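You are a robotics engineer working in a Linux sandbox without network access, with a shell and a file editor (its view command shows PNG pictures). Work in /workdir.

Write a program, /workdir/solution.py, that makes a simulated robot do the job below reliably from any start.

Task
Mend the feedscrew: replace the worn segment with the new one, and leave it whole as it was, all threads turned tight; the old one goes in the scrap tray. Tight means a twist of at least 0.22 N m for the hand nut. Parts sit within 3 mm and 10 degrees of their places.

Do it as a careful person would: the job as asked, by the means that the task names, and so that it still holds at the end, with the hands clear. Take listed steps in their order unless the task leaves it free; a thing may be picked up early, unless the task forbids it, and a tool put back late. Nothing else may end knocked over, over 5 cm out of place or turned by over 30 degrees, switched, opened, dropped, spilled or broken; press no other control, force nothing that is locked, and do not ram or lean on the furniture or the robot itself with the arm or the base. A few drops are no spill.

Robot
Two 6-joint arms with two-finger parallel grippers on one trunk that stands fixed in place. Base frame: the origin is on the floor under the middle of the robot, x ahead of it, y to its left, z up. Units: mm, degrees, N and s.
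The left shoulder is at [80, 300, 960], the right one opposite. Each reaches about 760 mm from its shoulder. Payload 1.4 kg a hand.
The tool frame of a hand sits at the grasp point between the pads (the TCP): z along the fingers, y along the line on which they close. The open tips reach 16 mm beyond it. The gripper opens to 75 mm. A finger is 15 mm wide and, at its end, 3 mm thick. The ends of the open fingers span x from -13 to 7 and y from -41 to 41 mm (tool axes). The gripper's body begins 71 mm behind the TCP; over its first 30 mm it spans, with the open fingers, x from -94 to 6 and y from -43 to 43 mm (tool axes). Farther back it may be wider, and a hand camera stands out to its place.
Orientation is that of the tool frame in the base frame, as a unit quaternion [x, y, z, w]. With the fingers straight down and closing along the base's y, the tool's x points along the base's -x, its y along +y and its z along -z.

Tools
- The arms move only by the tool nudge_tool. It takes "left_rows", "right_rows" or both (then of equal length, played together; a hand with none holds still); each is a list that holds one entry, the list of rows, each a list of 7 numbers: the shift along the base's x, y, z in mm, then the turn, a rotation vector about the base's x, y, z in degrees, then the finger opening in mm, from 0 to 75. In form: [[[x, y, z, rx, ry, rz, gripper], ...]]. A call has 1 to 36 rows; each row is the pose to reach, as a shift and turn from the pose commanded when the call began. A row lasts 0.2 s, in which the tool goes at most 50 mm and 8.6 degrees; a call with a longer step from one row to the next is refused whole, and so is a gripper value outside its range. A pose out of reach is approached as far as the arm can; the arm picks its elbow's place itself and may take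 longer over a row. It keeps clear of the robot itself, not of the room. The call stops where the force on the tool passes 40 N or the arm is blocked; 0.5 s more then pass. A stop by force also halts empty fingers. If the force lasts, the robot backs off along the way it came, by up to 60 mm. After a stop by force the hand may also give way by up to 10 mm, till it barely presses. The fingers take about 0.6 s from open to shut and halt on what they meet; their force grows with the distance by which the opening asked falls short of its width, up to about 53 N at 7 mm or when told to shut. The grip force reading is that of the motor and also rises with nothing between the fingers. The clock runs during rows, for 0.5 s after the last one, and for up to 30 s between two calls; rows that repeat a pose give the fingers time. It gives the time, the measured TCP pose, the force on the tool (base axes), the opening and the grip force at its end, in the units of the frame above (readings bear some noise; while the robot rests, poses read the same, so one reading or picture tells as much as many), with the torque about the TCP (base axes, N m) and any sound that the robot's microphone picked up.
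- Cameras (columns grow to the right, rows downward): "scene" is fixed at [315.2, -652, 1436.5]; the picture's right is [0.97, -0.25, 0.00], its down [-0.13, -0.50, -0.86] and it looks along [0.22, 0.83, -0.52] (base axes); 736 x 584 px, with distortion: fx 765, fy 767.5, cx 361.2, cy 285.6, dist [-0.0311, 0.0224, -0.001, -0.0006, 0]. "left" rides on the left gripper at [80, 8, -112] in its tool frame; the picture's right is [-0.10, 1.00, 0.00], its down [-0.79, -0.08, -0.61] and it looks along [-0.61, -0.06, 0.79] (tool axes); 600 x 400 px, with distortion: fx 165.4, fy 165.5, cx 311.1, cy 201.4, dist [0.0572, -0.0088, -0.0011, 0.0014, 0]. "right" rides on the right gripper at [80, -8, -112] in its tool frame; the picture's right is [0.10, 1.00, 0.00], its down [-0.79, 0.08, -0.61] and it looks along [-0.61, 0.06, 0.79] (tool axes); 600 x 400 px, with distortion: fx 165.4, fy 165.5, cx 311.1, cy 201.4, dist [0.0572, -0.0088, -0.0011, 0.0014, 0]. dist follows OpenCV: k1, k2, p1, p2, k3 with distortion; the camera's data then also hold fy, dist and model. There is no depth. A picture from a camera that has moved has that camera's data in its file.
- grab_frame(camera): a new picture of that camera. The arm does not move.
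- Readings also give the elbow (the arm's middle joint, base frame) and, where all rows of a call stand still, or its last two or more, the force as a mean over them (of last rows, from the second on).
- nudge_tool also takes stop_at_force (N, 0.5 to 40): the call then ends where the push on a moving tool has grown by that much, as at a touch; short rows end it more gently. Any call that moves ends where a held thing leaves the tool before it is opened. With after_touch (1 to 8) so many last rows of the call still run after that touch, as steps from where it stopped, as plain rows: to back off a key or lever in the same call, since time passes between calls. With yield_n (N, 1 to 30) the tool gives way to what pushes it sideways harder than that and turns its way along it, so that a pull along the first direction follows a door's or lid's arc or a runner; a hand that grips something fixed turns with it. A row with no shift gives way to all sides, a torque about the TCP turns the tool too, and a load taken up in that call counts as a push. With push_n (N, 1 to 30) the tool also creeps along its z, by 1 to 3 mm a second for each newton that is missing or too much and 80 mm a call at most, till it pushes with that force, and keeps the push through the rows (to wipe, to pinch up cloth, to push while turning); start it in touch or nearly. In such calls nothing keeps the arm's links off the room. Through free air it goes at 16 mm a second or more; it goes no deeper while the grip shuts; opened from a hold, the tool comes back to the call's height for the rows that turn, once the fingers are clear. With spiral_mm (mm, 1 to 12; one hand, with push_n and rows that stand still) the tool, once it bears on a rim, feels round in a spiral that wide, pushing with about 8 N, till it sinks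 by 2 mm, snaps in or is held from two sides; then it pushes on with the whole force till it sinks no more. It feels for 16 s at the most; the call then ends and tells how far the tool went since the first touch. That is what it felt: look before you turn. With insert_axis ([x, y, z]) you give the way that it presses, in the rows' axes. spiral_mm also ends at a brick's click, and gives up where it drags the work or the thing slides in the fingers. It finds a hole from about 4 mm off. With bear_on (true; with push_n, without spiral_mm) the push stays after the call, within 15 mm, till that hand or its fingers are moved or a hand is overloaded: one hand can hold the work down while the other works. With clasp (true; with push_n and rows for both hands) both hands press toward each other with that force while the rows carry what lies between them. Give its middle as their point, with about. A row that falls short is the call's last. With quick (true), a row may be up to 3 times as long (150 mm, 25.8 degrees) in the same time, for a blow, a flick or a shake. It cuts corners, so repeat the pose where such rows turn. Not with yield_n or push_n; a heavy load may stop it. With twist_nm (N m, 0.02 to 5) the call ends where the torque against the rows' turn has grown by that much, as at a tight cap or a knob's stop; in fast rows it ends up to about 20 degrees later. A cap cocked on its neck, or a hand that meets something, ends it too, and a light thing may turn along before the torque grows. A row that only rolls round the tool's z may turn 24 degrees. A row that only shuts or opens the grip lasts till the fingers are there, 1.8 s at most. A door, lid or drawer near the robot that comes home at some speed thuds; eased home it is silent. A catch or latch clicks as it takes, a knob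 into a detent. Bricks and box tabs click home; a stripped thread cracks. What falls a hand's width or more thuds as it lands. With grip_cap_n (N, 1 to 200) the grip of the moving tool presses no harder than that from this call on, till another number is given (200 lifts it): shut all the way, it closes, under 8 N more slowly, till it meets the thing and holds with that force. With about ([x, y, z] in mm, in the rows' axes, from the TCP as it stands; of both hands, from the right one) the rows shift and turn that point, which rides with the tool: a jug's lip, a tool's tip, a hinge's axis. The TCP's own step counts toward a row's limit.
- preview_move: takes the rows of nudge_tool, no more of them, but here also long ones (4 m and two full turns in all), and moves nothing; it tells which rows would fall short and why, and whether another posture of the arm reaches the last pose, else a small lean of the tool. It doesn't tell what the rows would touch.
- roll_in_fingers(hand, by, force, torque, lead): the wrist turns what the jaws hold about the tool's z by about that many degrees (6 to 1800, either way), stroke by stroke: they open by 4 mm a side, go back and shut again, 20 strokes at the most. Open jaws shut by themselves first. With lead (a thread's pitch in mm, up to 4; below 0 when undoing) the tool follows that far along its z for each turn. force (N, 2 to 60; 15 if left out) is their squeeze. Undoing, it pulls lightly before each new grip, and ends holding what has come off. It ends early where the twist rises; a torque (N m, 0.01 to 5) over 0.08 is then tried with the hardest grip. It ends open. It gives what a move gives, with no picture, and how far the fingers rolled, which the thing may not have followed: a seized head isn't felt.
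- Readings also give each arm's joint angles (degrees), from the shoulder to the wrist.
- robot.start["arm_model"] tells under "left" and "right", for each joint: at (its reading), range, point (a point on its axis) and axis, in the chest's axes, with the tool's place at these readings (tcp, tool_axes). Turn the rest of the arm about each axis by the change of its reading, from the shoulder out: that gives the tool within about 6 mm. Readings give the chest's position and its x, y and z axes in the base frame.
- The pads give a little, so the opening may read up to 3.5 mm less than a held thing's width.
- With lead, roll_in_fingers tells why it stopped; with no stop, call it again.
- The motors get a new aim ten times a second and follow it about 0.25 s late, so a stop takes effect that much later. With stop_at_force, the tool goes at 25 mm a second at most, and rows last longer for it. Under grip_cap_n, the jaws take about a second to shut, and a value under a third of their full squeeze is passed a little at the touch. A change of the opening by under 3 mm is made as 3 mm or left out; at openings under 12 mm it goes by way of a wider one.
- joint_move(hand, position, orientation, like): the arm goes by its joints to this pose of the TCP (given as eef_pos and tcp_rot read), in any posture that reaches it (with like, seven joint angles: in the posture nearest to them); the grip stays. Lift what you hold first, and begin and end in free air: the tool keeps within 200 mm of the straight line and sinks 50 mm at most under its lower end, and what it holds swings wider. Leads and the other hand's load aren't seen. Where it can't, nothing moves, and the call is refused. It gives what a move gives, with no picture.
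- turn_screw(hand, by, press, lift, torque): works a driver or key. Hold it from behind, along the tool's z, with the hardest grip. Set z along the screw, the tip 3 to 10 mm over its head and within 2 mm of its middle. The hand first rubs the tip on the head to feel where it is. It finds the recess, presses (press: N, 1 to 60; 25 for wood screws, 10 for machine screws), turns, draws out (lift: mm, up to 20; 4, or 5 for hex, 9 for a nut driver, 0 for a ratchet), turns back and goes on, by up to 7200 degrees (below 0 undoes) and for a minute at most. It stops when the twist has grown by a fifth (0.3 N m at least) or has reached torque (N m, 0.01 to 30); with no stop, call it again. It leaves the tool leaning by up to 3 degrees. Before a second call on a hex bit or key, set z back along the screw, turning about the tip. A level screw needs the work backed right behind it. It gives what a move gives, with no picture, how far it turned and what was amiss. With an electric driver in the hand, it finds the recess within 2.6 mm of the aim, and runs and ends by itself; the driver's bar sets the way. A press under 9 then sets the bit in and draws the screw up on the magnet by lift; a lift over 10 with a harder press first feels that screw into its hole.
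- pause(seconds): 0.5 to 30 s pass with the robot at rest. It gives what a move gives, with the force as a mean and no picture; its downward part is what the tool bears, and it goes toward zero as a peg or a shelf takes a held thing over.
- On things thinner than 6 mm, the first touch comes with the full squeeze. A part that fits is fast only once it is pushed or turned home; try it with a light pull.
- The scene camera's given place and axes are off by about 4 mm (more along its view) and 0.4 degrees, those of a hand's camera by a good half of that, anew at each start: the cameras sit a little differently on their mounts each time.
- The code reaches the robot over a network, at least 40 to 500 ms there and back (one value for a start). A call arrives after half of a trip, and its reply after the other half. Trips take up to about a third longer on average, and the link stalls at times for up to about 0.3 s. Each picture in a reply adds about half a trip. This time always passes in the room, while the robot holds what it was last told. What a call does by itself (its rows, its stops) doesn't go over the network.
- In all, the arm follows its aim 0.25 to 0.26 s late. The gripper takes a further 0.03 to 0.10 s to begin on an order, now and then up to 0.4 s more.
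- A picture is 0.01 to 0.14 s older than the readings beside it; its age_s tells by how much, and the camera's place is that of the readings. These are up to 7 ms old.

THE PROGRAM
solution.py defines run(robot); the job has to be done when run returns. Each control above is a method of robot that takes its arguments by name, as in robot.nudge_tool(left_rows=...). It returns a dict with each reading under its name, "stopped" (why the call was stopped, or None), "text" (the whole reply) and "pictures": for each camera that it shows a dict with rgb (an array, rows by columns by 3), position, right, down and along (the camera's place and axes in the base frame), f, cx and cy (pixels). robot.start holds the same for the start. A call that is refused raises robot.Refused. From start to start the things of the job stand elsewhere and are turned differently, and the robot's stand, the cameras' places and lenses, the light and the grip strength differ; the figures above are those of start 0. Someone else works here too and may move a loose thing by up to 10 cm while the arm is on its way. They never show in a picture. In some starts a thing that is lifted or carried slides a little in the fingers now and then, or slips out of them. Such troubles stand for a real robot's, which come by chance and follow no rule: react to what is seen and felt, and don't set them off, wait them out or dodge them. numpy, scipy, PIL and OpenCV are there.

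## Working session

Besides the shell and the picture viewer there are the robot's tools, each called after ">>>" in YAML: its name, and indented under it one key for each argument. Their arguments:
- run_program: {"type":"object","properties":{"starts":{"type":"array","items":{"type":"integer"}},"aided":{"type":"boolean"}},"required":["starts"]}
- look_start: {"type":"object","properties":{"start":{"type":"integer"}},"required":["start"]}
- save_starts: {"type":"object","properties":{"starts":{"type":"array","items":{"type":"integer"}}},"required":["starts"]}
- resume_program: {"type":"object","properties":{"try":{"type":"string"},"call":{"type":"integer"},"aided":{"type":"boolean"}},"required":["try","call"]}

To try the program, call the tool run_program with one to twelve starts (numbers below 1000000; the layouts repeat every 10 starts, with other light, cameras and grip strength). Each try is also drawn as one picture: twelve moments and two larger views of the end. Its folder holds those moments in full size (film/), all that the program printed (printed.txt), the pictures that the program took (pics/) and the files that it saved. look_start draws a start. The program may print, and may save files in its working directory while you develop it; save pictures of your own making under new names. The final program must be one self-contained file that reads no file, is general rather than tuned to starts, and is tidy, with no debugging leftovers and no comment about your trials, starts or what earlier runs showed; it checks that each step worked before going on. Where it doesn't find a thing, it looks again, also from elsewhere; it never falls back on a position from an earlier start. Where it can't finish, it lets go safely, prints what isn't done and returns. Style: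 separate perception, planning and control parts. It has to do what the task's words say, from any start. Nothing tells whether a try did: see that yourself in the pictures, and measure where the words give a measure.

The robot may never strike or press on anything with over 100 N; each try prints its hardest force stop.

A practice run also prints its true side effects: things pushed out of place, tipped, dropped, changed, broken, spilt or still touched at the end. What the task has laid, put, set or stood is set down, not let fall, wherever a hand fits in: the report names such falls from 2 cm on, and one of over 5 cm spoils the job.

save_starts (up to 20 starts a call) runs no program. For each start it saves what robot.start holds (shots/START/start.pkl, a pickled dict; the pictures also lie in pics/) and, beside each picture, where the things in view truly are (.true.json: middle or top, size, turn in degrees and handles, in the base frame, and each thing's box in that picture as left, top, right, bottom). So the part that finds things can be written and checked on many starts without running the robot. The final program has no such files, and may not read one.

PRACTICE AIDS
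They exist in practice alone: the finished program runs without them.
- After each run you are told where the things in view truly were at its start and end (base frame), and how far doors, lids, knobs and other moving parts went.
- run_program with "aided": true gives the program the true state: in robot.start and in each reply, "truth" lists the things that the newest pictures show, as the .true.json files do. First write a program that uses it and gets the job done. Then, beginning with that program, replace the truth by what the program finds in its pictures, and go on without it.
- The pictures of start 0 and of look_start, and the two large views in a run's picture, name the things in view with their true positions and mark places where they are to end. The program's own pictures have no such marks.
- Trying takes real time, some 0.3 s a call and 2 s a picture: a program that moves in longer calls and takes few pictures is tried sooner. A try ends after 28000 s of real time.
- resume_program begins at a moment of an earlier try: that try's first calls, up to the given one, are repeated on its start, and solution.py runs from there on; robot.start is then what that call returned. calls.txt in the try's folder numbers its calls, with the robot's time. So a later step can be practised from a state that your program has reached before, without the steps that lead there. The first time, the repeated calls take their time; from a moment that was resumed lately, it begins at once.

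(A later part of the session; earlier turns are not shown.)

```bash
cd /workdir; cat src/g_job.py
```

```text
class Scout:
    """Takes the hand's camera to where things show, and keeps the plan's picture of them."""

    def __init__(self, hand):
        self.hand, self.plan = hand, hand.plan

    def view_from(self, tool):
        self.hand.go(tool)
        return self.hand.view()

    def hidden(self, view):
        """Pixels of a view in which the hand, its load or the feedscrew hides the table."""
        hand, model = self.hand, self.hand.model
        to_camera = inverse(model.camera(view.joints))
        mask = hand_mask(view, model.mount) | post_mask(view, to_camera @ self.plan.mandrel, 30, STUD_TOP + 12)
        if hand.held is not None:
            mask |= post_mask(view, inverse(model.mount) @ hand.grip, hand.held.kind.radius, hand.held.kind.height)
        return mask

    def find(self, view, kind, around, within, others=()):
        camera = self.hand.model.camera(view.joints)
        return find_standing(view, camera, self.hidden(view), kind, around, within, others)

    def sight(self, view, sightings):
        """Add a view of the mandrel to the calibration."""
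        hand, plan = self.hand, self.plan
        sighting = refine_sighting(view, inverse(hand.camera) @ plan.mandrel) if sightings else None
        sighting = sighting or sight_mandrel(view, hand.camera)
        if sighting is not None:
            sightings.append(sighting)
            plan.mandrel, misfits = calibrate(hand.model, sightings, hand.camera @ inverse(sighting.camera))
            if misfits.max() > 10:
                raise Trouble("the mandrel has been moved")

    def calibrate(self):
        """Find the mandrel and calibrate the hand on it; gives all views and those of the mandrel."""
        plan = self.plan

        def tour():
            yield from plan.overviews
            if plan.mandrel is not None:
                yield from plan.calibration_views()

        views, sightings = [], []
        for tool in tour():
            views.append(self.view_from(tool))
            self.sight(views[-1], sightings)
        if len(sightings) < 4:
            raise Trouble("the feedscrew was not found")
        self.hand.calibrated = True
        return views, sightings

    def survey(self):
        """Find the things of the job; gives them from the nut down, then the new segment and the tray."""
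        plan, model = self.plan, self.hand.model
        views, sightings = self.calibrate()
        plan.free_table = FreeTable()
        for view in views:
            plan.free_table.add(view, model.camera(view.joints), model.mount, plan.mandrel[:3, 3])
        worn = worn_index([s.view for s in sightings], [plan.mandrel @ s.camera for s in sightings], plan.mandrel)
        if worn is None:
            raise Trouble("no worn segment was seen on the mandrel")

        def stacked(name, kind, seat, level=None):
            return Thing(name, kind, plan.on_shaft(seat), "stack", seat, level or seat)

        def loose(name, kind, seat=0.0):
            """A thing on the table, at the first place on which two views agree."""
            found = []
            for pose in (self.find(view, kind, plan.mandrel, 400) for view in views):
                if pose is not None:
                    if any(apart(pose, earlier) < 20 for earlier in found):
                        return Thing(name, kind, pose, "table", seat)
                    found.append(pose)
            return Thing(name, kind, found[0] if found else plan.mandrel, "lost", seat)

        seats = STACK_FOOT + SEGMENT_HEIGHT * np.arange(SEGMENTS)
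        return [stacked("hand nut", NUT, NUT_LOOSE, NUT_SEAT), stacked("end collar", COLLAR, COLLAR_SEAT),
                *(stacked(f"segment {k + 1}", SEGMENT, seats[k]) for k in range(SEGMENTS - 1, worn, -1)),
                stacked("worn segment", WORN, seats[worn]), loose("new segment", SEGMENT, seats[worn]),
                loose("scrap tray", TRAY)]

    def look_at_mandrel(self, azimuth, tilt):
        """Measure the mandrel afresh from close by; gives the view."""
        hand, plan = self.hand, self.plan
        for _ in range(3):
            elsewhere = plan.viewpoints(plan.mandrel)
            for count, tool in enumerate(itertools.chain([stand_off(plan.mandrel, azimuth, tilt)], elsewhere)):
                view = self.view_from(tool)
                pose = find_mandrel(view, hand.camera, plan.mandrel)
                if pose is not None:
                    break
            else:
                raise Trouble("the mandrel was not found")
            moved, plan.mandrel = apart(pose, plan.mandrel), pose
            if moved < 12 and count == 0:
                return view
        raise Trouble("the mandrel does not show from close by")

    def look_on_shaft(self, thing):
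        """The height at which a part shows on the shaft, from one side or another; else None."""
        plan = self.plan
        azimuth, tilt = plan.stack_grasp(thing)
        for swing in (0, -25, 25):
            if plan.clear([stand_off(plan.mandrel, azimuth + swing, tilt)], plan.posts()):
                view = self.look_at_mandrel(azimuth + swing, tilt)
                lowest = NUT_SEAT if thing.kind is NUT else thing.seat
                height = height_on_shaft(view, self.hand.camera, thing.kind, plan.mandrel, lowest)
                if height is not None:
                    return height
        return None

    def standing(self):
        return [thing for thing in self.plan.things if thing.where == "table"]

    def look_for(self, thing, within=140, view=None):
        """Update a thing's pose on the table from where the hand is; False if it does not show."""
        others = [other.pose for other in self.standing() if other is not thing] + [self.plan.mandrel]
        pose = self.find(view or self.hand.view(), thing.kind, thing.pose, within, others)
        if pose is not None:
            thing.pose, thing.where = pose, "table"
        return pose is not None

    def search(self, thing):
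        """Look for a thing on the table from several places."""
        for tool in self.plan.viewpoints(thing.pose):
            self.hand.go(tool)
            if self.look_for(thing, 450):
                return
        thing.where = "lost"
        raise Trouble(f"the {thing.name} was not found")

    def notice_newcomer(self, place):
        """Whether a thing has been moved to near a place; its pose is then updated."""
        standing = self.standing()
        view, known = self.hand.view(), [thing.pose for thing in standing] + [self.plan.mandrel]
        for kind in {thing.kind for thing in standing}:
            pose = self.find(view, kind, place, kind.radius + 70, known)
            if pose is not None and apart(pose, self.plan.mandrel) > PLATE_HALF + kind.radius:
                min((t for t in standing if t.kind is kind), key=lambda t: apart(t.pose, pose)).pose = pose
                return True
        return False

    def tray_is_filled(self, tray):
        """Whether something lies in the tray, as seen from one side or another."""
        for tool in self.plan.viewpoints(tray.pose):
            view = self.view_from(tool)
            self.look_for(tray, view=view)
            if tray_holds_something(view, self.hand.camera, self.hidden(view), tray.pose):
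                return True
        return False


class NutTurner:
    """Turns the hand nut by swinging the tilted hand round it, stroke by stroke."""

    RELEASED = 56.0                     # opening at which the fingers pass round the nut
    TIGHT_LAG, TIGHT_TWIST = 2.7, 0.42  # how far the soft arm trails, and what it reads, at a tight nut

    def __init__(self, hand, scout, nut):
        self.hand, self.plan, self.nut = hand, hand.plan, nut
        azimuth, self.tilt = self.plan.stack_grasp(nut)
        hand.opening = OPEN
        scout.look_at_mandrel(azimuth, self.tilt)
        self.low, self.high = self.plan.stroke(self.tilt)
        self.rise = (self.high - self.low) / 360 * NUT_PITCH
        self.most_strokes = int(2 * (NUT_LOOSE - NUT_SEAT) / self.rise)
        self.azimuth = azimuth
        hand.reach_round(self.tool_at(azimuth))

    def tool_at(self, azimuth, rise=0.0):
        return grasp_pose(NUT, self.plan.on_shaft(self.nut.level + rise), azimuth, self.tilt)

    def swing(self, azimuth, speed=7.5, rise=0.0, **options):
        """Swing the hand round the nut's axis; gives the angle by which it falls short."""
        first, self.azimuth = self.azimuth, azimuth
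        if not self.hand.trace([self.tool_at(first + share * (azimuth - first), share * rise)
                                for share in paced(abs(azimuth - first) / speed)], **options):
            self.azimuth = azimuth_of(self.hand.tool)
        self.nut.level = np.clip(self.nut.level + rise, NUT_SEAT, NUT_LOOSE)
        return np.sign(azimuth - first) * wrap(azimuth - azimuth_of(self.hand.tool))

    def grip(self, azimuth, force):
        """Open, swing to an azimuth and take hold of the nut there."""
        self.hand.fingers(self.RELEASED)
        self.swing(azimuth)
        self.hand.settle(self.tool_at(azimuth), within=2.5)
        self.hand.fingers(0.0, force)
        if abs(self.hand.width - NUT.width) > 4:
            raise Trouble("the fingers missed the nut")

    def leave(self):
        self.hand.fingers(OPEN)
        self.swing((self.low + self.high) / 2)
        self.hand.back_off()

    def lifts(self):
        """Try with a light pull whether the nut is off its thread."""
        start = self.hand.tool
        self.hand.line(raised(start, 6), speed=4, free=False)
        lifted = self.hand.tool[2, 3] - start[2, 3]
        self.hand.line(start, speed=4, free=False)
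        return lifted > 3.5

    def undo(self):
        """Turn the nut until it sits loose on the stud."""
        for stroke in range(self.most_strokes):
            self.grip(self.low, 25 if stroke else FULL_GRIP)
            self.swing(self.high, rise=self.rise, free=False)
            if self.nut.level >= NUT_LOOSE and self.lifts():
                return self.leave()
        raise Trouble("the nut does not come loose")

    def run_down(self):
        """Turn the nut with a light grip until it bears."""
        for _ in range(self.most_strokes):
            self.grip(self.high, 20)
            if self.swing(self.low, rise=-self.rise, free=False, push=0.7, twist_nm=0.25) > 2.0:
                return
        raise Trouble("the nut does not bear")

    def pull_up(self):
        """Turn the nut on in small steps with the full grip; whether it gets tight."""
        self.grip(min((self.low + self.high) / 2 + 25, self.high), FULL_GRIP)
        while self.azimuth > max(self.low + 4, (self.low + self.high) / 2 - 30):
            lag = self.swing(self.azimuth - 4, speed=3, free=False)
            if lag > self.TIGHT_LAG and (self.hand.twist > self.TIGHT_TWIST or lag > 1.7 * self.TIGHT_LAG):
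                self.swing(self.azimuth + lag, speed=3, free=False)
                return True
        return False

    def tighten(self):
        for _ in range(6):
            self.run_down()
            if self.pull_up():
                return self.leave()
        raise Trouble("the nut does not get tight")


# ======================================================================================
# The job
# ======================================================================================

class Job:
    """The steps of the job. Each can be taken up again from wherever its part is."""

    ATTEMPTS = 6

    def __init__(self, robot):
        self.hand, self.idle = Hand(robot, "left"), Hand(robot, "right")
        self.troubles = (Trouble, robot.Refused)
        self.nut = self.above = self.worn = self.new = self.tray = None

    @property
    def plan(self):
        return self.hand.plan

    @property
    def scout(self):
        return Scout(self.hand)

    # ---- taking and leaving parts -----------------------------------------------------

    def pick_up(self, thing, choose_grasp):
        """Take a part from the table by the grasp that choose_grasp gives; False if it gives none."""
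        hand = self.hand
        for _ in range(6):
            expected, grasp = thing.pose, choose_grasp()
            if grasp is None:
                return False
            hand.opening = OPEN
            hand.go(raised(grasp_pose(thing.kind, expected, *grasp), HOVER))
            if not self.scout.look_for(thing):
                self.scout.search(thing)
                continue
            turned = abs(wrap(yaw_of(thing.pose) - yaw_of(expected))) if thing.kind.keyed else 0
            if apart(thing.pose, expected) > 15 or turned > 12:
                continue
            tool = grasp_pose(thing.kind, thing.pose, *grasp)
            hand.line(raised(tool, 22))
            hand.settle(tool, speed=12)
            holds = hand.shut_on(thing)
            hand.rise(HOVER)
            if holds:
                return True
        raise Trouble(f"the {thing.name} could not be gripped")

    def lay_down(self, choose_pose):
        """Set the held part on the table at the pose that choose_pose gives, if that is still free."""
        hand = self.hand
        for _ in range(3):
            pose = choose_pose()
            hand.go(raised(pose @ inverse(hand.grip), HOVER))
            if not self.scout.notice_newcomer(pose):
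                return hand.set_down(pose @ inverse(hand.grip), "table")
        raise Trouble("no place on the table stays free")

    def park(self):
        """Lay the held part aside. What both hands reach is kept for the worn segment."""
        hand, plan, other, new = self.hand, self.plan, self.idle.plan, self.new
        grasp = plan.mounting_grasp(new, new.pose) if new.where == "table" else None
        keep_open = [] if grasp is None else [grasp_pose(SEGMENT, new.pose, *grasp)]
        other.adopt(plan)

        def preferred(spot):
            return other.can_grasp(self.worn, spot, other.outward(spot), USUAL_TILT) == (hand.held is self.worn)

        self.lay_down(lambda: plan.parking(hand.held, hand.grip, keep_open, preferred))

    def lay_in_tray(self):
        """Set the held part down in the tray, or on the table if the tray is out of reach."""
        hand, plan, tray = self.hand, self.plan, self.tray
        confirmed = False
        for _ in range(5):
            expected, tool = tray.pose, plan.into_tray(hand.grip, tray)
            if tool is None:
                return self.park()
            if confirmed:
                hand.go(raised(tool, 40))
                return hand.set_down(tool, "tray")
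            hand.go(plan.tray_view(tool, hand.load))
            if self.scout.look_for(tray):
                confirmed = apart(tray.pose, expected) < 30
            else:
                self.scout.search(tray)
        raise Trouble("the scrap tray does not stay in its place")

    def check_on_shaft(self, thing):
        """Look where on the shaft a part sits; it counts as lost if it does not show there."""
        self.hand.opening = OPEN
        height = self.scout.look_on_shaft(thing)
        if height is None:
            thing.where, thing.pose = "lost", self.plan.mandrel
            raise Trouble(f"the {thing.name} does not show on the shaft")
        thing.level = thing.seat if abs(height - thing.seat) < 3 else height

    def take_off(self, thing):
        hand, plan = self.hand, self.plan
        self.check_on_shaft(thing)
        thing.pose = plan.on_shaft(thing.level)
        hand.reach_round(grasp_pose(thing.kind, thing.pose, *plan.stack_grasp(thing)))
        if not hand.shut_on(thing):
            raise Trouble(f"the {thing.name} could not be gripped")
        hand.lift_off()

    def put_on(self):
        """Thread the held part on the shaft and lower it to its seat."""
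        hand, plan, thing = self.hand, self.plan, self.hand.held

        def tool_at(height):
            facing = plan.outward(plan.mandrel) - azimuth_of(inverse(hand.grip))
            return plan.on_shaft(height, None if thing.kind.keyed else facing) @ inverse(hand.rolled_grip)

        azimuth, tilt = azimuth_of(tool_at(ENTRY)), tilt_of(tool_at(ENTRY))
        self.scout.look_at_mandrel(azimuth, tilt)
        if hand.holds_askew:
            raise Trouble(f"the {thing.name} has slid in the fingers")
        hand.line(frame(-55 * heading(azimuth)) @ tool_at(ENTRY + 3))
        hand.thread_on(tool_at)
        hand.let_go("stack")
        hand.back_off()

    # ---- the steps --------------------------------------------------------------------

    def survey(self):
        for hand in (self.idle, self.hand):
            hand.opening = OPEN
            if hand.tool[2, 3] < 1000 and self.plan.mandrel is None:
                hand.travel([RAISED_JOINTS])
        self.plan.things = self.scout.survey()
        self.nut, *self.above, self.worn, self.new, self.tray = self.plan.things

    def make_ready(self, thing):
        """Move and turn a part on the table until one grasp takes it onto the mandrel."""
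        hand, plan = self.hand, self.plan
        for _ in range(5):
            if plan.mounting_grasp(thing, thing.pose) is not None:
                return
            if not self.pick_up(thing, lambda: plan.table_grasp(
                    thing, np.clip(-0.5 * plan.swing_to_mount(thing, thing.pose), -50, 50))):
                raise Trouble(f"the {thing.name} is out of reach")
            held_azimuth = azimuth_of(thing.pose @ inverse(hand.grip))
            self.lay_down(lambda: plan.staging(thing, hand.grip, held_azimuth))
        raise Trouble(f"the {thing.name} could not be brought into position")

    def unscrew(self):
        NutTurner(self.hand, self.scout, self.nut).undo()

    def lay_aside(self, thing):
        if thing.where == "stack":
            self.take_off(thing)
            self.park()

    def remove_worn(self):
        if self.worn.where == "stack":
            self.take_off(self.worn)
            self.lay_in_tray()

    def hand_over(self, thing):
        """Leave a part on the table to the other hand, moving it first if that cannot take it."""
        self.idle.plan.adopt(self.plan)
        if self.idle.plan.scrapping_grasp(thing, self.tray) is None:
            if self.pick_up(thing, lambda: self.plan.table_grasp(thing)):
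                self.park()
        self.hand.retire()
        self.hand, self.idle = self.idle, self.hand

    def scrap(self):
        """See that the worn segment lies in the tray; from the table, the hand that can takes it there."""
        worn, tray = self.worn, self.tray
        if worn.where == "table":
            if self.plan.scrapping_grasp(worn, tray) is None:
                self.hand_over(worn)
            if not self.hand.calibrated:
                self.scout.calibrate()
            if self.pick_up(worn, lambda: self.plan.scrapping_grasp(worn, tray)):
                self.lay_in_tray()
        if worn.where != "tray":
            raise Trouble("the hand does not get the worn segment to the tray")
        if not self.scout.tray_is_filled(tray):
            worn.where = "lost"
            raise Trouble("the worn segment does not show in the tray")

    def mount(self, thing):
        """Put a part on the shaft and see that it sits at its height."""
        if thing.where == "stack" and abs(thing.level - thing.seat) >= 3:
            self.lay_aside(thing)
        if thing.where == "table":
            for _ in range(3):
                self.make_ready(thing)
                if self.pick_up(thing, lambda: self.plan.mounting_grasp(thing, thing.pose)):
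                    break
            else:
                raise Trouble(f"the {thing.name} could not be brought into position")
            self.put_on()
        self.check_on_shaft(thing)
        if thing.level != thing.seat:
            raise Trouble(f"the {thing.name} does not sit in its place")

    def tighten(self):
        NutTurner(self.hand, self.scout, self.nut).tighten()
        self.check_on_shaft(self.nut)
        if self.nut.level > NUT_SEAT + 2.5:
            self.unscrew()
            raise Trouble("the nut is tight before it has reached its seat")

    def steps(self):
        """What remains after the survey: each step's name, method and arguments."""
        aside = [self.nut, *self.above]
        return [("turn the new segment to face the hand", self.make_ready, self.new),
                ("undo the hand nut", self.unscrew),
                *((f"take off the {thing.name}", self.lay_aside, thing) for thing in aside),
                ("take off the worn segment", self.remove_worn),
                *((f"put on the {thing.name}", self.mount, thing) for thing in [self.new, *aside[::-1]]),
                ("tighten the hand nut", self.tighten),
                ("put the worn segment in the scrap tray", self.scrap)]

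    # ---- when a step fails ------------------------------------------------------------

    def free_hand(self):
        """Leave a held part in a safe place and take the open hand into free air."""
        hand = self.hand
        hand.check_grip()
        if hand.held is not None and hand.at_shaft():
            try:
                hand.lift_off()
            except Trouble:
                if hand.held is not None:
                    hand.slide(hand.held.seat)
                    hand.let_go("stack")
        if hand.held is not None:
            self.park()
        hand.fingers(OPEN)
        if hand.at_shaft():
            hand.back_off()
        elif hand.tool[2, 3] < TABLE + HOVER:
            hand.rise(HOVER)

    def find_again(self, thing):
        """Look for a lost thing: on the shaft if it can be there, in the tray and on the table."""
        covered = any(other.where == "stack" and other.seat >= thing.seat for other in self.plan.things)
        height = None if covered or thing is self.tray else self.scout.look_on_shaft(thing)
        if height is not None:
            thing.where, thing.level = "stack", height
        elif thing is self.worn and self.scout.tray_is_filled(self.tray):
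            thing.where = "tray"
        else:
            self.scout.search(thing)

    def persist(self, step, *arguments):
        """Take a step; after a trouble, free the hand and take it again."""
        for attempt in range(self.ATTEMPTS):
            try:
                if attempt:
                    self.free_hand()
                for thing in self.plan.things:
                    if thing.where == "lost":
                        self.find_again(thing)
                return step(*arguments)
            except self.troubles as trouble:
                print(f"Trouble: {trouble}.")
        raise Trouble("giving up")

    def withdraw(self):
        """Let go and take the hand clear of everything."""
        for _ in range(2):
            try:
                self.free_hand()
                return self.hand.retire()
            except self.troubles as trouble:
                print(f"Trouble: {trouble}.")

    def work(self):
        """Do the job; gives the names of the steps that are not done."""
        try:
            self.persist(self.survey)
        except Trouble:
            return ["the whole job"]
        steps = self.steps()
        for count, (_, *step) in enumerate(steps):
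            try:
                self.persist(*step)
            except Trouble:
                return [name for name, *_ in steps[count:]]
        return []


def run(robot):
    job = Job(robot)
    undone = job.work()
    job.withdraw()
    print("Not done: " + "; ".join(undone) + "." if undone else "The feedscrew is mended.")
```

```bash
cd /workdir; ls runs/039_start54 | head; cat runs/039_start54/printed.txt | head -60; cat tl.py; cat t31.py; cat src/z_dev.py
```

```text
calls.txt
film
film.png
log.pkl
pics
printed.txt
solution.py
states.pkl
trace.txt
269@700 Trouble: the worn segment sticks on the shaft.
444@1177 Trouble: the hand does not get to its place.
472@1233 Trouble: the hand does not get to its place.
490@1267   ! stopped in row 4 (left hand): the force on the tool passed its limit at 40 N (th []
491@1268   ! stopped in row 3 (left hand): the force on the tool passed its limit at 49 N (th []
492@1270   ! stopped in row 3 (left hand): the force on the tool passed its limit at 48 N (th []
492@1270 Trouble: the hand does not get to its place.
734@1890  pull up False (-0.7, 0.08) 159.4
778@2016  pull up True (3.0, 0.72) 157.3
788@2035 DONE
"""tl.py RUN first last [q]: compact trace of calls"""
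from dv import *
L=pickle.load(open(f'runs/{sys.argv[1]}/log.pkl','rb'));a,b=int(sys.argv[2]),int(sys.argv[3])
f=lambda v:' '.join(f'{x:.0f}' for x in v)
for e in L:
    if a<=e['n']<=b and e['kind']!='pic':
        r=e['r'];q=KINS[side(e)].read(r);T=model_of(e).tool(q);rows=e['kw'].get(side(e)+'_rows',[[[0]*7]])[0]
        rel=T[:3,3]-e['mandrel'][:3,3] if e['mandrel'] is not None else T[:3,3];s=''
        if e['truth'] and e['held']:
            c=carry(T@e['grip'],[0,0,10]);t=min([t for t in e['truth'] if 'centre' in t and t['name']!='mandrel'],key=lambda t:np.linalg.norm(t['centre']-c));m=truth(e,'mandrel')
            s=f"| {f(t['centre']-np.array([*m[0]['centre'][:2],740]) if m else t['centre'])} y{t['yaw']-(m[0]['yaw'] if m else 0):.0f} t{t['tilt']}"+(f" M{f(m[0]['centre'])} t{m[0]['tilt']}" if m and 'm' in sys.argv[4:] else '')
        print(e['n'],f"n{len(rows)}",f(rel),f"az{azimuth_of(T):.0f} tl{tilt_of(T):.0f} w{r[side(e)+'_width']} F",f(r[side(e)+'_contact_force']),s,*(['q',f(q)] if 'q' in sys.argv[4:] else []),(r['stopped'] or '')[:60])
from dv import *
L=pickle.load(open(f'runs/{sys.argv[1]}/log.pkl','rb'));a,b=int(sys.argv[2]),int(sys.argv[3]);J=[1,2,3]
f=lambda v:' '.join(f'{x:4.1f}' for x in v);qp=None
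for e in L:
    if e['kind']=='pic': continue
    q=KIN.read(e['r'])
    if a<=e['n']<=b and qp is not None:
        bias,slack,sense,C,(how,g)=e['arm'];m=model_of(e)
        print(e['n'],f'{how:5}','want',f((g-qp)[J]),'| over',f((q-g)[J]),'| sense',f(sense[J]),'| bias',f(bias[J]),'| slack',f(slack[J]),'| mm',f(m.tool(q)[:3,3]-m.tool(g)[:3,3]),'z',round(m.tool(q)[2,3]-740))
    qp=q


# ---------------- DEV HARNESS ----------------
import pickle, base64, traceback, time as _time, builtins
np.set_printoptions(linewidth=200,suppress=True,precision=1)
LOG=[];STATES={};TRUTH={};JOB=[None];PX=[None];LINES=[];WATCH={}
def say(*a,loud=False):
    s=' '.join(map(str,(f'{PX[0].n}@{PX[0].t:.0f}',*a)));LINES.append(s)
    if loud or LOUD: builtins.print(s[:170])
def print(*a): say(*a,loud=True)
class Proxy:
    def __init__(s,robot): s.r=robot;s.start=robot.start;s.Refused=robot.Refused;s.n=0;s.t=0;s.note(robot.start)
    def note(s,r):
        s.t=r.get('time_s',s.t)
        if r.get('truth'): TRUTH['now']=[t for t in r['truth'] if 'centre' in t]
    def __getattr__(s,name):
        def call(**kw):
            r=getattr(s.r,name)(**kw);s.n+=1;s.note(r)
            e=dict(kind='move',n=s.n,name=name,kw=kw,r={k:v for k,v in r.items() if k!='pictures'},truth=r.get('truth'),tag=TRUTH.get('step'))
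            j=JOB[0]
            if name=='grab_frame':
                p=dict(r['pictures'][kw['camera']]);p['rgb']=cv2.imencode('.png',p['rgb'])[1];e.update(kind='pic',cam=kw['camera'],pic=p)
            if j is not None:
                h=j.hand;m=h.model;e.update(arm=(h.bias.copy(),h.slack.copy(),h.sense.copy(),h.commanded,WATCH.get('goal')),side=h.hand,model=(m.offsets,m.sag,m.shift,m.mount),held=h.held and h.held.name,grip=h.grip,mandrel=j.plan.mandrel,things=[(t.name,t.pose,t.where) for t in j.plan.things])
            LOG.append(e)
            extra=[l[:130] for l in r['text'].split('\n') if l and (not l.startswith(('left_','right_','time','chest','stopped: None','truth','stops so far','left joints allow','right joints allow')))]
            if name!='grab_frame' and (r['stopped'] or extra): say('  !',r['stopped'] and r['stopped'][:80],[x for x in extra if not x.startswith('stopped')],loud='twist_nm' not in kw)
            return r
        return call
def true_of(name,near):
    name='segment' if 'segment' in name and 'worn' not in name else name
    c=[t for t in TRUTH.get('now',[]) if t['name']==name]
    return min(c,key=lambda t:np.linalg.norm(np.array(t['centre'])-near)) if c else None
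def versus(name,pose,height):
    c=carry(pose,[0,0,height/2]);t=true_of(name,c)
    return '' if t is None else f"err {c-t['centre']} yaw {wrap(yaw_of(pose)+90-t['yaw']):.0f} tilt {t['tilt']}"
def hook(cls,name,after):
    f=getattr(cls,name)
    def g(self,*a,**k):
        r=f(self,*a,**k);after(self,r,*a);return r
    setattr(cls,name,g)
def before(cls,name,note):
    f=getattr(cls,name)
    def g(self,*a,**k):
        note(self,*a,**k);return f(self,*a,**k)
    setattr(cls,name,g)
before(Arm,'follow',lambda h,path,free=True,push=0,**k:WATCH.update(goal=('free' if free else 'push' if push else 'touch',path[-1])))
before(Arm,'shake_to',lambda h,g:WATCH.update(goal=('shake',h.model.joints(g,h.joints))))
before(Arm,'fingers',lambda h,*a:WATCH.update(goal=('grip',h.joints)))
_cal=calibrate
def calibrate(*a):
    r=_cal(*a);WATCH['mis']=r[1];return r
hook(Scout,'calibrate',lambda j,r:say('calib',j.hand.hand,WATCH['mis'],versus('mandrel',j.plan.mandrel,172),j.hand.model.offsets,loud=j.hand.hand=='right'))
hook(Job,'survey',lambda j,r:say('survey','new',j.new.where,versus('segment',j.new.pose,28),'tray',j.tray.where,versus('scrap tray',j.tray.pose,28)))
hook(Hand,'slide',lambda h,r,g:say(' slide to',round(g),r,'got',round(h.held_height,1),'w',h.width))
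hook(Scout,'look_at_mandrel',lambda j,r,*a:say(' mandrel',versus('mandrel',j.plan.mandrel,172)))
hook(Scout,'look_on_shaft',lambda j,r,t:say(' on shaft',t.name,r and round(r-t.seat,1)))
hook(Scout,'look_for',lambda j,r,t,*a:say(' look',t.name,r,t.pose[:2,3],versus(t.name,t.pose,t.kind.height),loud=not r))
hook(Scout,'notice_newcomer',lambda j,r,p:r and say(' newcomer',loud=True))
hook(Hand,'shut_on',lambda h,r,t:say(' shut',t.name,r,'w',h.width,f'az {azimuth_of(h.tool)-h.plan.outward(h.tool):.0f} u {SEGMENT.low_crest(azimuth_of(h.tool)-yaw_of(t.pose)):.1f}',loud=not r))
hook(Hand,'let_go',lambda h,r,w:say(' let go',w,h.tool[:3,3]))
hook(Job,'put_on',lambda j,r,*a:say(' put on',[(t['name'][:3],int(t['centre'][2]),int(t['yaw'])) for t in TRUTH.get('now',[]) if np.linalg.norm(t['centre'][:2]-j.plan.mandrel[:2,3])<20]))
def _sw(j,r,*a):
    WATCH['sw']=WATCH.get('sw',[])[-1:]+[(round(float(r),1),j.hand.twist)]
hook(NutTurner,'swing',_sw)
hook(NutTurner,'pull_up',lambda j,r:say(' pull up',r,WATCH['sw'][0],round(j.nut.level,1),loud=True))
def snapshot(job,k):
    d=dict(hands=[dict(hand={k:v for k,v in vars(h).items() if k not in('kinematics','model','robot','reply','plan','held')},
           model={k:v for k,v in vars(h.model).items() if k!='kinematics'},kin=vars(h.kinematics)) for h in(job.hand,job.idle)],table=np.packbits(job.plan.free_table.bare),mandrel=job.plan.mandrel,
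           things=[(t.name,type(t.kind).__name__,t.pose,t.where,t.seat,t.level) for t in job.plan.things],k=k)
    STATES[PX[0].n]=pickle.dumps(d)
def restore(job,b):
    d=pickle.loads(b)
    for h,s in zip((job.hand,job.idle),d['hands']):
        vars(h).update(s['hand']);vars(h.model).update(s['model']);vars(h.kinematics).update(s['kin']);h.take(h.robot.start)
    job.plan.mandrel=d['mandrel']
    ft=job.plan.free_table;ft.bare=np.unpackbits(d['table'])[:ft.bare.size].reshape(ft.SHAPE)>0;ft.room=ft.CELL*cv2.distanceTransform(ft.bare.astype(np.uint8),cv2.DIST_L2,5)
    K={type(k).__name__:k for k in(SEGMENT,WORN,COLLAR,NUT,TRAY)};T=job.plan.things=[Thing(n,K[k],*rest) for n,k,*rest in d['things']]
    job.nut,*job.above,job.worn,job.new,job.tray=T;job.hand.held=next((t for t in T if t.where=='hand'),None);return d['k']
def experiment(job): return False
#EXPERIMENT
def run(robot):
    PX[0]=robot=Proxy(robot);job=JOB[0]=Job(robot);t0=_time.process_time()
    try:
        first=0
        if RESUME: robot.n=RESUME[0];first=restore(job,base64.b64decode(RESUME[1]))
        else: job.persist(job.survey)
        if experiment(job): return
        for k,(name,*step) in enumerate(job.steps()):
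            if k<first: continue
            if k>=STOP: return
            snapshot(job,k);TRUTH['step']=name;say(f'== {k}',name);job.persist(*step)
        job.withdraw();print('DONE')
    except Trouble: print('GAVE UP at',TRUTH.get('step'))
    except Exception: builtins.print(traceback.format_exc(limit=-2)[-500:])
    finally:
        pickle.dump(LOG,open('log.pkl','wb'));pickle.dump(STATES,open('states.pkl','wb'));say('end cpu',round(_time.process_time()-t0));open('trace.txt','w').write('\n'.join(LINES)+'\n')
```

```bash
cd /workdir; cut -c1-150 runs/039_start54/trace.txt | sed -n 1,200p | awk 'NR<=125'
```

```text
22@35 calib left [3.9 0.9 2.3 2.  1.3 0.7 1.2 1.3 1.3 2.2] err [-1.4  1.5  0. ] yaw 0 tilt 0 [-0.  -1.4  1.1 -1.8  0.3  1.5]
22@35 survey new table err [ 1.1  0.8 -1.1] yaw 1 tilt 0 tray table err [ 3.4 -0.2 -3.1] yaw -92 tilt 0
22@35 == 0 turn the new segment to face the hand
22@35 == 1 undo the hand nut
24@40  mandrel err [-1.1  2.1 -0.3] yaw 0 tilt 0
111@316 == 2 take off the hand nut
113@317  mandrel err [-1.6  0.9  0.3] yaw 0 tilt 0
113@317  on shaft hand nut -0.5
116@323  shut hand nut True w 36.4 az -0 u 7.2
124@338  let go table [498.  323.1 766.5]
125@339 == 3 take off the end collar
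127@342  mandrel err [-1.9  0.1 -0. ] yaw 0 tilt 0
127@342  on shaft end collar 0.0
130@348  shut end collar True w 36.8 az -0 u 7.2
139@364  let go table [596.3 300.4 763.3]
140@366 == 4 take off the segment 4
142@371  mandrel err [-1.6  1.  -0. ] yaw 0 tilt 0
142@371  on shaft segment 4 -1.5
145@377  shut segment 4 True w 52.2 az 15 u 8.4
155@396  let go table [459.9 428.8 762. ]
156@398 == 5 take off the segment 3
158@401  mandrel err [-0.9  0.8 -0.8] yaw 0 tilt 0
158@401  on shaft segment 3 0.0
162@410  shut segment 3 True w 52.2 az 15 u 8.4
174@432  let go table [352.6 389.5 763.3]
175@434 == 6 take off the worn segment
177@436  mandrel err [-1.7  0.9  0.1] yaw 1 tilt 0
177@436  on shaft worn segment 0.0
180@442  shut worn segment True w 52.0 az 15 u 8.3
182@447  slide to 64 True got 58.2 w 52.0
201@502  slide to 86 True got 76.2 w 47.8
205@513  slide to 108 True got 108.2 w 47.4
207@518  slide to 130 True got 119.7 w 47.2
260@674  slide to 152 True got 140.9 w 45.0
269@700  slide to 174 False got 143.7 w 45.0
269@700 Trouble: the worn segment sticks on the shaft.
271@705  slide to 152 True got 143.3 w 45.0
280@730  slide to 174 False got 145.5 w 45.0
402@1094  slide to 56 False got 83.5 w 45.4
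403@1095  let go stack [497.4 152.  837.5]
409@1102  mandrel err [-2.2  0.2  0.6] yaw -0 tilt 0
409@1102  on shaft worn segment 0.0
412@1108  shut worn segment True w 52.2 az 10 u 8.5
414@1113  slide to 65 True got 59.2 w 52.2
423@1130  look scrap tray True [567.3 -26.3] err [ 0.3 -1.3  1.8] yaw -90 tilt 0
427@1138  let go tray [562.  -23.4 765.1]
428@1140 == 7 put on the new segment
430@1146  look new segment True [346.4 273.4] err [-0.6  2.4  2.5] yaw -0 tilt 0
438@1165  shut new segment True w 52.6 az 51 u 6.7
441@1171  mandrel err [-1.5  1.   0.8] yaw 0 tilt 0
444@1177 Trouble: the hand does not get to its place.
448@1187  slide to 184 True got 183.5 w 45.2
454@1199  let go table [381.6 176.6 762.5]
458@1204  look new segment True [402.5 176.6] err [ 0.5 -0.4  3. ] yaw -1 tilt 0
466@1223  shut new segment True w 52.4 az 14 u 7.8
469@1227  mandrel err [-1.3  2.6  1.2] yaw -0 tilt 0
472@1233 Trouble: the hand does not get to its place.
475@1241  slide to 172 True got 172.4 w 51.6
477@1246  slide to 184 True got 200.7 w 51.6
484@1259  let go table [381.3 175.1 763. ]
488@1263  look new segment True [382.7 173.2] err [ 0.7 -0.8  2.3] yaw -1 tilt 0
490@1267   ! stopped in row 4 (left hand): the force on the tool passed its limit at 40 N (th []
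491@1268   ! stopped in row 3 (left hand): the force on the tool passed its limit at 49 N (th []
492@1270   ! stopped in row 3 (left hand): the force on the tool passed its limit at 48 N (th []
492@1270 Trouble: the hand does not get to its place.
496@1274  look new segment True [382.2 174. ] err [0.2 0.  2.8] yaw -1 tilt 0
504@1292  shut new segment True w 52.4 az 5 u 8.3
507@1296  mandrel err [-1.   2.   1.4] yaw 0 tilt 0
525@1339  slide to 56 True got 58.8 w 52.2
526@1341  let go stack [499.3 149.2 819.2]
527@1343  put on [('man', 826, -117), ('seg', 782, -118), ('seg', 810, -119)]
529@1344  mandrel err [-1.6  1.3  0.8] yaw -0 tilt 0
529@1344  on shaft new segment -1.5
529@1344 == 8 put on the segment 3
531@1348  look segment 3 True [356.5 396.3] err [-0.5  1.3  1.6] yaw 1 tilt 0
539@1367  shut segment 3 True w 52.2 az 0 u 8.4
543@1373  mandrel err [-1.3  1.3  0.7] yaw -0 tilt 0
558@1410  slide to 85 True got 84.3 w 52.0
559@1411  let go stack [501.  147.5 849.6]
560@1413  put on [('man', 826, -117), ('seg', 782, -118), ('seg', 810, -119), ('seg', 839, -119)]
562@1415  mandrel err [-1.8 -0.1  0.5] yaw -0 tilt 0
562@1415  on shaft segment 3 0.0
562@1415 == 9 put on the segment 4
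564@1420  look segment 4 True [465.7 432.4] err [-1.3  2.4  1.3] yaw 0 tilt 0
572@1438  shut segment 4 True w 52.6 az -0 u 8.4
575@1445  mandrel err [-0.8  2.2  0.3] yaw -0 tilt 0
588@1479  slide to 113 True got 112.0 w 52.4
589@1481  let go stack [498.4 148.4 872.5]
590@1483  put on [('man', 826, -117), ('seg', 782, -118), ('seg', 810, -119), ('seg', 839, -119), ('seg', 867, -118)]
593@1486  mandrel err [-1.2  2.3 -0.6] yaw -0 tilt 0
593@1486  on shaft segment 4 -1.5
593@1486 == 10 put on the end collar
595@1491  look end collar True [599.2 300.6] err [-1.8  1.6  0.4] yaw -1 tilt 0
600@1502  shut end collar True w 36.6 az 5 u 7.6
603@1508  mandrel err [-1.1  0.4 -0.2] yaw -0 tilt 0
616@1541  slide to 141 True got 140.4 w 36.4
617@1542  let go stack [496.3 149.2 899.2]
618@1544  put on [('man', 826, -117), ('seg', 782, -118), ('seg', 810, -119), ('seg', 839, -119), ('seg', 867, -118), ('end', 889, -117)]
621@1547  mandrel err [-1.2  2.  -0.6] yaw -0 tilt 0
621@1547  on shaft end collar 0.0
621@1547 == 11 put on the hand nut
623@1552  look hand nut True [504.5 324.4] err [-0.5  2.4  0.4] yaw 142 tilt 0
626@1557  shut hand nut True w 36.2 az 0 u 7.3
629@1562  mandrel err [-1.9  0.5  0.3] yaw -0 tilt 0
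640@1590  slide to 165 False got 169.5 w 36.2
648@1610  slide to 165 True got 162.6 w 36.2
649@1612  let go stack [500.3 149.4 923.6]
650@1614  put on [('man', 826, -117), ('seg', 782, -118), ('seg', 810, -118), ('seg', 839, -119), ('seg', 867, -118), ('end', 889, -117), ('han', 917,
652@1616  mandrel err [-0.8  3.  -0.1] yaw -0 tilt 0
652@1616  on shaft hand nut -0.5
652@1616 == 12 tighten the hand nut
654@1618  mandrel err [-1.4  2.8 -0.5] yaw -0 tilt 0
713@1850   ! stopped in row 11 (left hand): the torque grew by the amount asked; the commande []
734@1890  pull up False (-0.7, 0.08) 159.4
759@1980   ! stopped in row 15 (left hand): the torque grew by the amount asked; the commande []
778@2016  pull up True (3.0, 0.72) 157.3
783@2023  mandrel err [-1.4  1.3  0.4] yaw 0 tilt 0
783@2023  on shaft hand nut -8.0
783@2023 == 13 put the worn segment in the scrap tray
785@2028  look scrap tray True [568.7 -28.7] err [ 1.7 -3.7 -0.9] yaw -91 tilt 0
788@2035 DONE
788@2035 end cpu 29
```

```bash
cd /workdir; python tl.py 039_start54 436 506 q m | cut -c1-200
```

```text
436 n9 -161 121 21 az45 tl49 w74.8 F -5 -1 8  q 25 24 150 -14 134 59 
437 n9 -160 121 21 az44 tl49 w74.6 F -6 -2 12  q 25 24 150 -14 134 58 
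438 n2 -156 120 21 az44 tl49 w52.6 F -3 -1 7  q 24 24 150 -15 134 58 
439 n6 -155 120 82 az44 tl48 w52.6 F -0 -1 -4 | -152 121 77 y78 t1 M504 148 826 t0 q 24 7 146 5 133 58 
440 n15 -72 46 139 az-33 tl48 w52.6 F -0 -2 -2 | -68 42 135 y1 t2 M504 148 826 t0 q 10 6 134 -6 72 -16 
442 n6 -51 33 196 az-33 tl48 w52.6 F -0 0 -3 | -46 31 194 y1 t3 M504 148 826 t0 q 11 5 120 10 72 -15 
443 n5 -26 18 174 az-31 tl41 w52.4 F -9 4 1 | -23 17 172 y3 t9 M504 148 826 t0 q 13 15 110 16 75 -13 
444 n7 -15 12 181 az-32 tl44 w52.2 F -7 6 2 | -16 15 178 y1 t14 M508 145 830 t3 q 15 15 110 13 78 -14 
445 n4 -6 11 191 az-31 tl51 w45.2 F -3 5 1 | -5 13 190 y14 t50 M507 146 829 t2 q 15 13 114 4 77 -13 
446 n5 -12 10 190 az-35 tl48 w45.2 F -2 4 -1 | -9 9 189 y11 t49 M504 148 826 t0 q 18 12 115 5 85 -21 
447 n11 16 -4 200 az-36 tl53 w45.2 F -4 5 -0 | 4 4 200 y8 t45 M520 139 837 t12 q 18 15 111 1 83 -22 
448 n11 12 -1 201 az-36 tl51 w45.2 F -3 4 -1 | 2 5 200 y9 t47 M517 141 835 t9 q 18 15 110 4 83 -22 
449 n6 -15 16 243 az-39 tl60 w45.2 F 2 -2 -0 | -12 13 246 y4 t37 M504 147 826 t0 q 15 2 121 -3 75 -25 
450 n16 -129 31 84 az-20 tl49 w45.2 F -2 1 1 | -124 31 81 y25 t51 M504 147 826 t0 q 21 7 153 -28 91 -1 
452 n6 -120 28 35 az-21 tl52 w45.2 F -0 -2 4 | -116 28 29 y24 t49 M504 147 826 t0 q 21 26 155 -52 90 -1 
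453 n8 -111 24 34 az-21 tl54 w45.2 F -4 0 8 | -107 24 29 y24 t47 M504 147 826 t0 q 21 28 154 -55 89 -1 
454 n2 -121 28 22 az-21 tl50 w74.0 F -2 0 6 | -102 30 14 y12 t0 M504 147 826 t0 q 21 29 154 -52 89 -1 
455 n6 -125 30 88 az-21 tl49 w74.0 F -1 -0 -3  q 21 7 152 -27 89 -2 
456 n2 -125 30 88 az-21 tl49 w74.0 F 1 -0 -3  q 21 7 152 -27 89 -2 
457 n6 -116 21 72 az-6 tl47 w74.0 F -1 2 1  q 27 13 147 -24 105 14 
459 n5 -109 28 35 az-6 tl47 w74.0 F -1 0 3  q 26 24 148 -37 104 12 
460 n5 -109 28 22 az-6 tl48 w74.0 F -8 3 15  q 25 29 149 -43 103 11 
461 n9 -107 27 22 az-6 tl49 w74.0 F -7 3 8  q 25 29 149 -45 104 12 
462 n9 -107 26 22 az-6 tl49 w74.0 F -7 3 9  q 25 29 149 -44 104 12 
463 n9 -106 27 22 az-6 tl49 w73.8 F -12 5 13  q 25 29 149 -44 104 12 
464 n9 -106 27 22 az-6 tl49 w74.0 F -8 3 14  q 25 29 149 -44 104 12 
465 n9 -106 27 21 az-6 tl49 w73.8 F -10 6 12  q 25 29 149 -44 104 12 
466 n2 -101 24 22 az-6 tl49 w52.4 F -2 0 4  q 25 30 148 -44 104 12 
467 n6 -105 26 77 az-6 tl47 w52.4 F 1 0 -4 | -101 26 71 y12 t2 M504 147 826 t0 q 25 14 145 -22 104 12 
468 n5 -84 28 133 az-17 tl47 w52.4 F 0 -2 -4 | -79 27 130 y1 t1 M504 147 826 t0 q 20 5 137 -9 92 -0 
470 n6 -54 21 195 az-17 tl48 w52.4 F 0 -1 -3 | -50 19 194 y1 t1 M504 147 826 t0 q 19 3 123 7 91 -1 
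471 n5 -28 13 173 az-17 tl41 w52.2 F -12 4 2 | -25 15 172 y1 t8 M504 147 826 t0 q 19 14 111 15 91 -1 
472 n7 -8 7 183 az-18 tl46 w51.6 F -10 5 3 | -13 13 182 y-1 t18 M512 143 832 t6 q 19 15 111 8 92 -2 
473 n4 -12 11 182 az-18 tl46 w51.6 F -4 2 2 | -16 14 180 y-1 t18 M510 145 830 t4 q 19 14 113 7 93 -3 
474 n11 9 2 188 az-18 tl51 w51.6 F -5 2 2 | -5 12 187 y-1 t14 M521 138 837 t12 q 20 16 111 3 94 -3 
475 n11 12 14 191 az-16 tl50 w51.6 F -5 4 -2 | 4 23 189 y1 t15 M515 141 834 t8 q 19 16 111 4 96 -4 
476 n6 -5 25 190 az-16 tl47 w51.6 F 0 4 -1 | -1 28 188 y1 t18 M504 147 826 t0 q 19 13 112 8 96 -4 
477 n11 33 -11 219 az-15 tl59 w51.6 F 2 -1 -3 | 37 -11 219 y1 t6 M504 147 826 t0 q 21 16 109 -3 96 -1 
478 n6 -3 -4 258 az-15 tl66 w51.6 F 3 0 -0 | 1 -4 260 y0 t2 M504 147 826 t0 q 22 3 121 -10 97 -1 
479 n16 -134 30 73 az-21 tl47 w51.6 F -3 0 2 | -131 30 69 y-4 t18 M504 147 826 t0 q 21 9 154 -29 90 -1 
480 n3 -129 29 82 az-21 tl49 w51.6 F 0 -1 -4 | -126 28 77 y-5 t16 M504 147 826 t0 q 21 8 153 -29 90 -1 
482 n5 -123 26 27 az-21 tl51 w51.6 F -4 -0 5 | -121 27 20 y-5 t15 M504 147 826 t0 q 21 28 155 -52 89 -1 
483 n6 -118 25 26 az-21 tl52 w51.6 F -1 -1 6 | -116 26 20 y-5 t13 M504 147 826 t0 q 21 29 155 -54 89 -1 
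484 n2 -122 26 22 az-22 tl51 w74.4 F -4 -1 7 | -122 27 14 y-4 t0 M504 147 826 t0 q 21 30 155 -54 89 -1 
485 n6 -128 29 86 az-22 tl50 w74.6 F -1 0 -3  q 20 7 154 -30 88 -2 
486 n2 -128 29 86 az-22 tl50 w74.6 F 0 0 -2  q 20 7 154 -30 88 -2 
487 n4 -129 30 76 az-16 tl47 w74.6 F -2 2 0  q 23 9 152 -26 94 3 
489 n5 -134 29 34 az-16 tl46 w74.6 F 1 1 3  q 23 21 154 -40 95 4 
490 n5 -136 30 23 az-16 tl46 w74.4 F -2 1 2  q 24 25 154 -43 95 4 stopped in row 4 (left hand): the force on the tool passed i
491 n9 -136 31 22 az-16 tl46 w74.8 F -1 -0 1  q 23 25 155 -45 95 4 stopped in row 3 (left hand): the force on the tool passed i
492 n9 -137 30 22 az-16 tl47 w74.6 F -1 0 -0  q 23 25 155 -46 95 4 stopped in row 3 (left hand): the force on the tool passed i
493 n2 -137 30 22 az-16 tl47 w74.6 F -1 1 1  q 23 25 155 -46 95 4 
494 n6 -127 30 90 az-15 tl47 w74.6 F 1 -2 -3  q 23 6 151 -23 95 4 
495 n3 -124 28 79 az-16 tl47 w74.6 F -1 1 2  q 23 9 151 -26 95 4 
497 n5 -124 29 39 az-16 tl48 w74.6 F -0 -1 2  q 23 21 153 -41 95 3 
498 n5 -125 28 22 az-16 tl49 w74.4 F -5 2 11  q 23 28 154 -49 95 3 
499 n9 -123 28 22 az-16 tl49 w74.6 F -6 2 9  q 23 28 154 -50 95 3 
500 n9 -124 27 22 az-16 tl49 w74.4 F -7 3 9  q 23 28 154 -50 94 3 
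501 n9 -124 27 22 az-16 tl49 w74.4 F -5 4 9  q 23 28 154 -50 95 3 
502 n9 -124 27 22 az-16 tl49 w74.4 F -6 5 9  q 23 28 154 -50 95 3 
503 n9 -124 27 22 az-16 tl49 w74.2 F -4 5 11  q 23 28 154 -50 95 3 
504 n2 -122 25 22 az-16 tl49 w52.4 F -2 4 5  q 23 28 154 -50 95 3 
505 n6 -125 26 77 az-16 tl47 w52.4 F 1 -0 -4 | -122 28 72 y-4 t2 M504 147 826 t0 q 23 10 151 -27 95 3 
506 n5 -87 19 131 az-12 tl48 w52.4 F 0 1 -3 | -84 20 128 y0 t1 M504 147 826 t0 q 23 5 138 -10 98 6 
```

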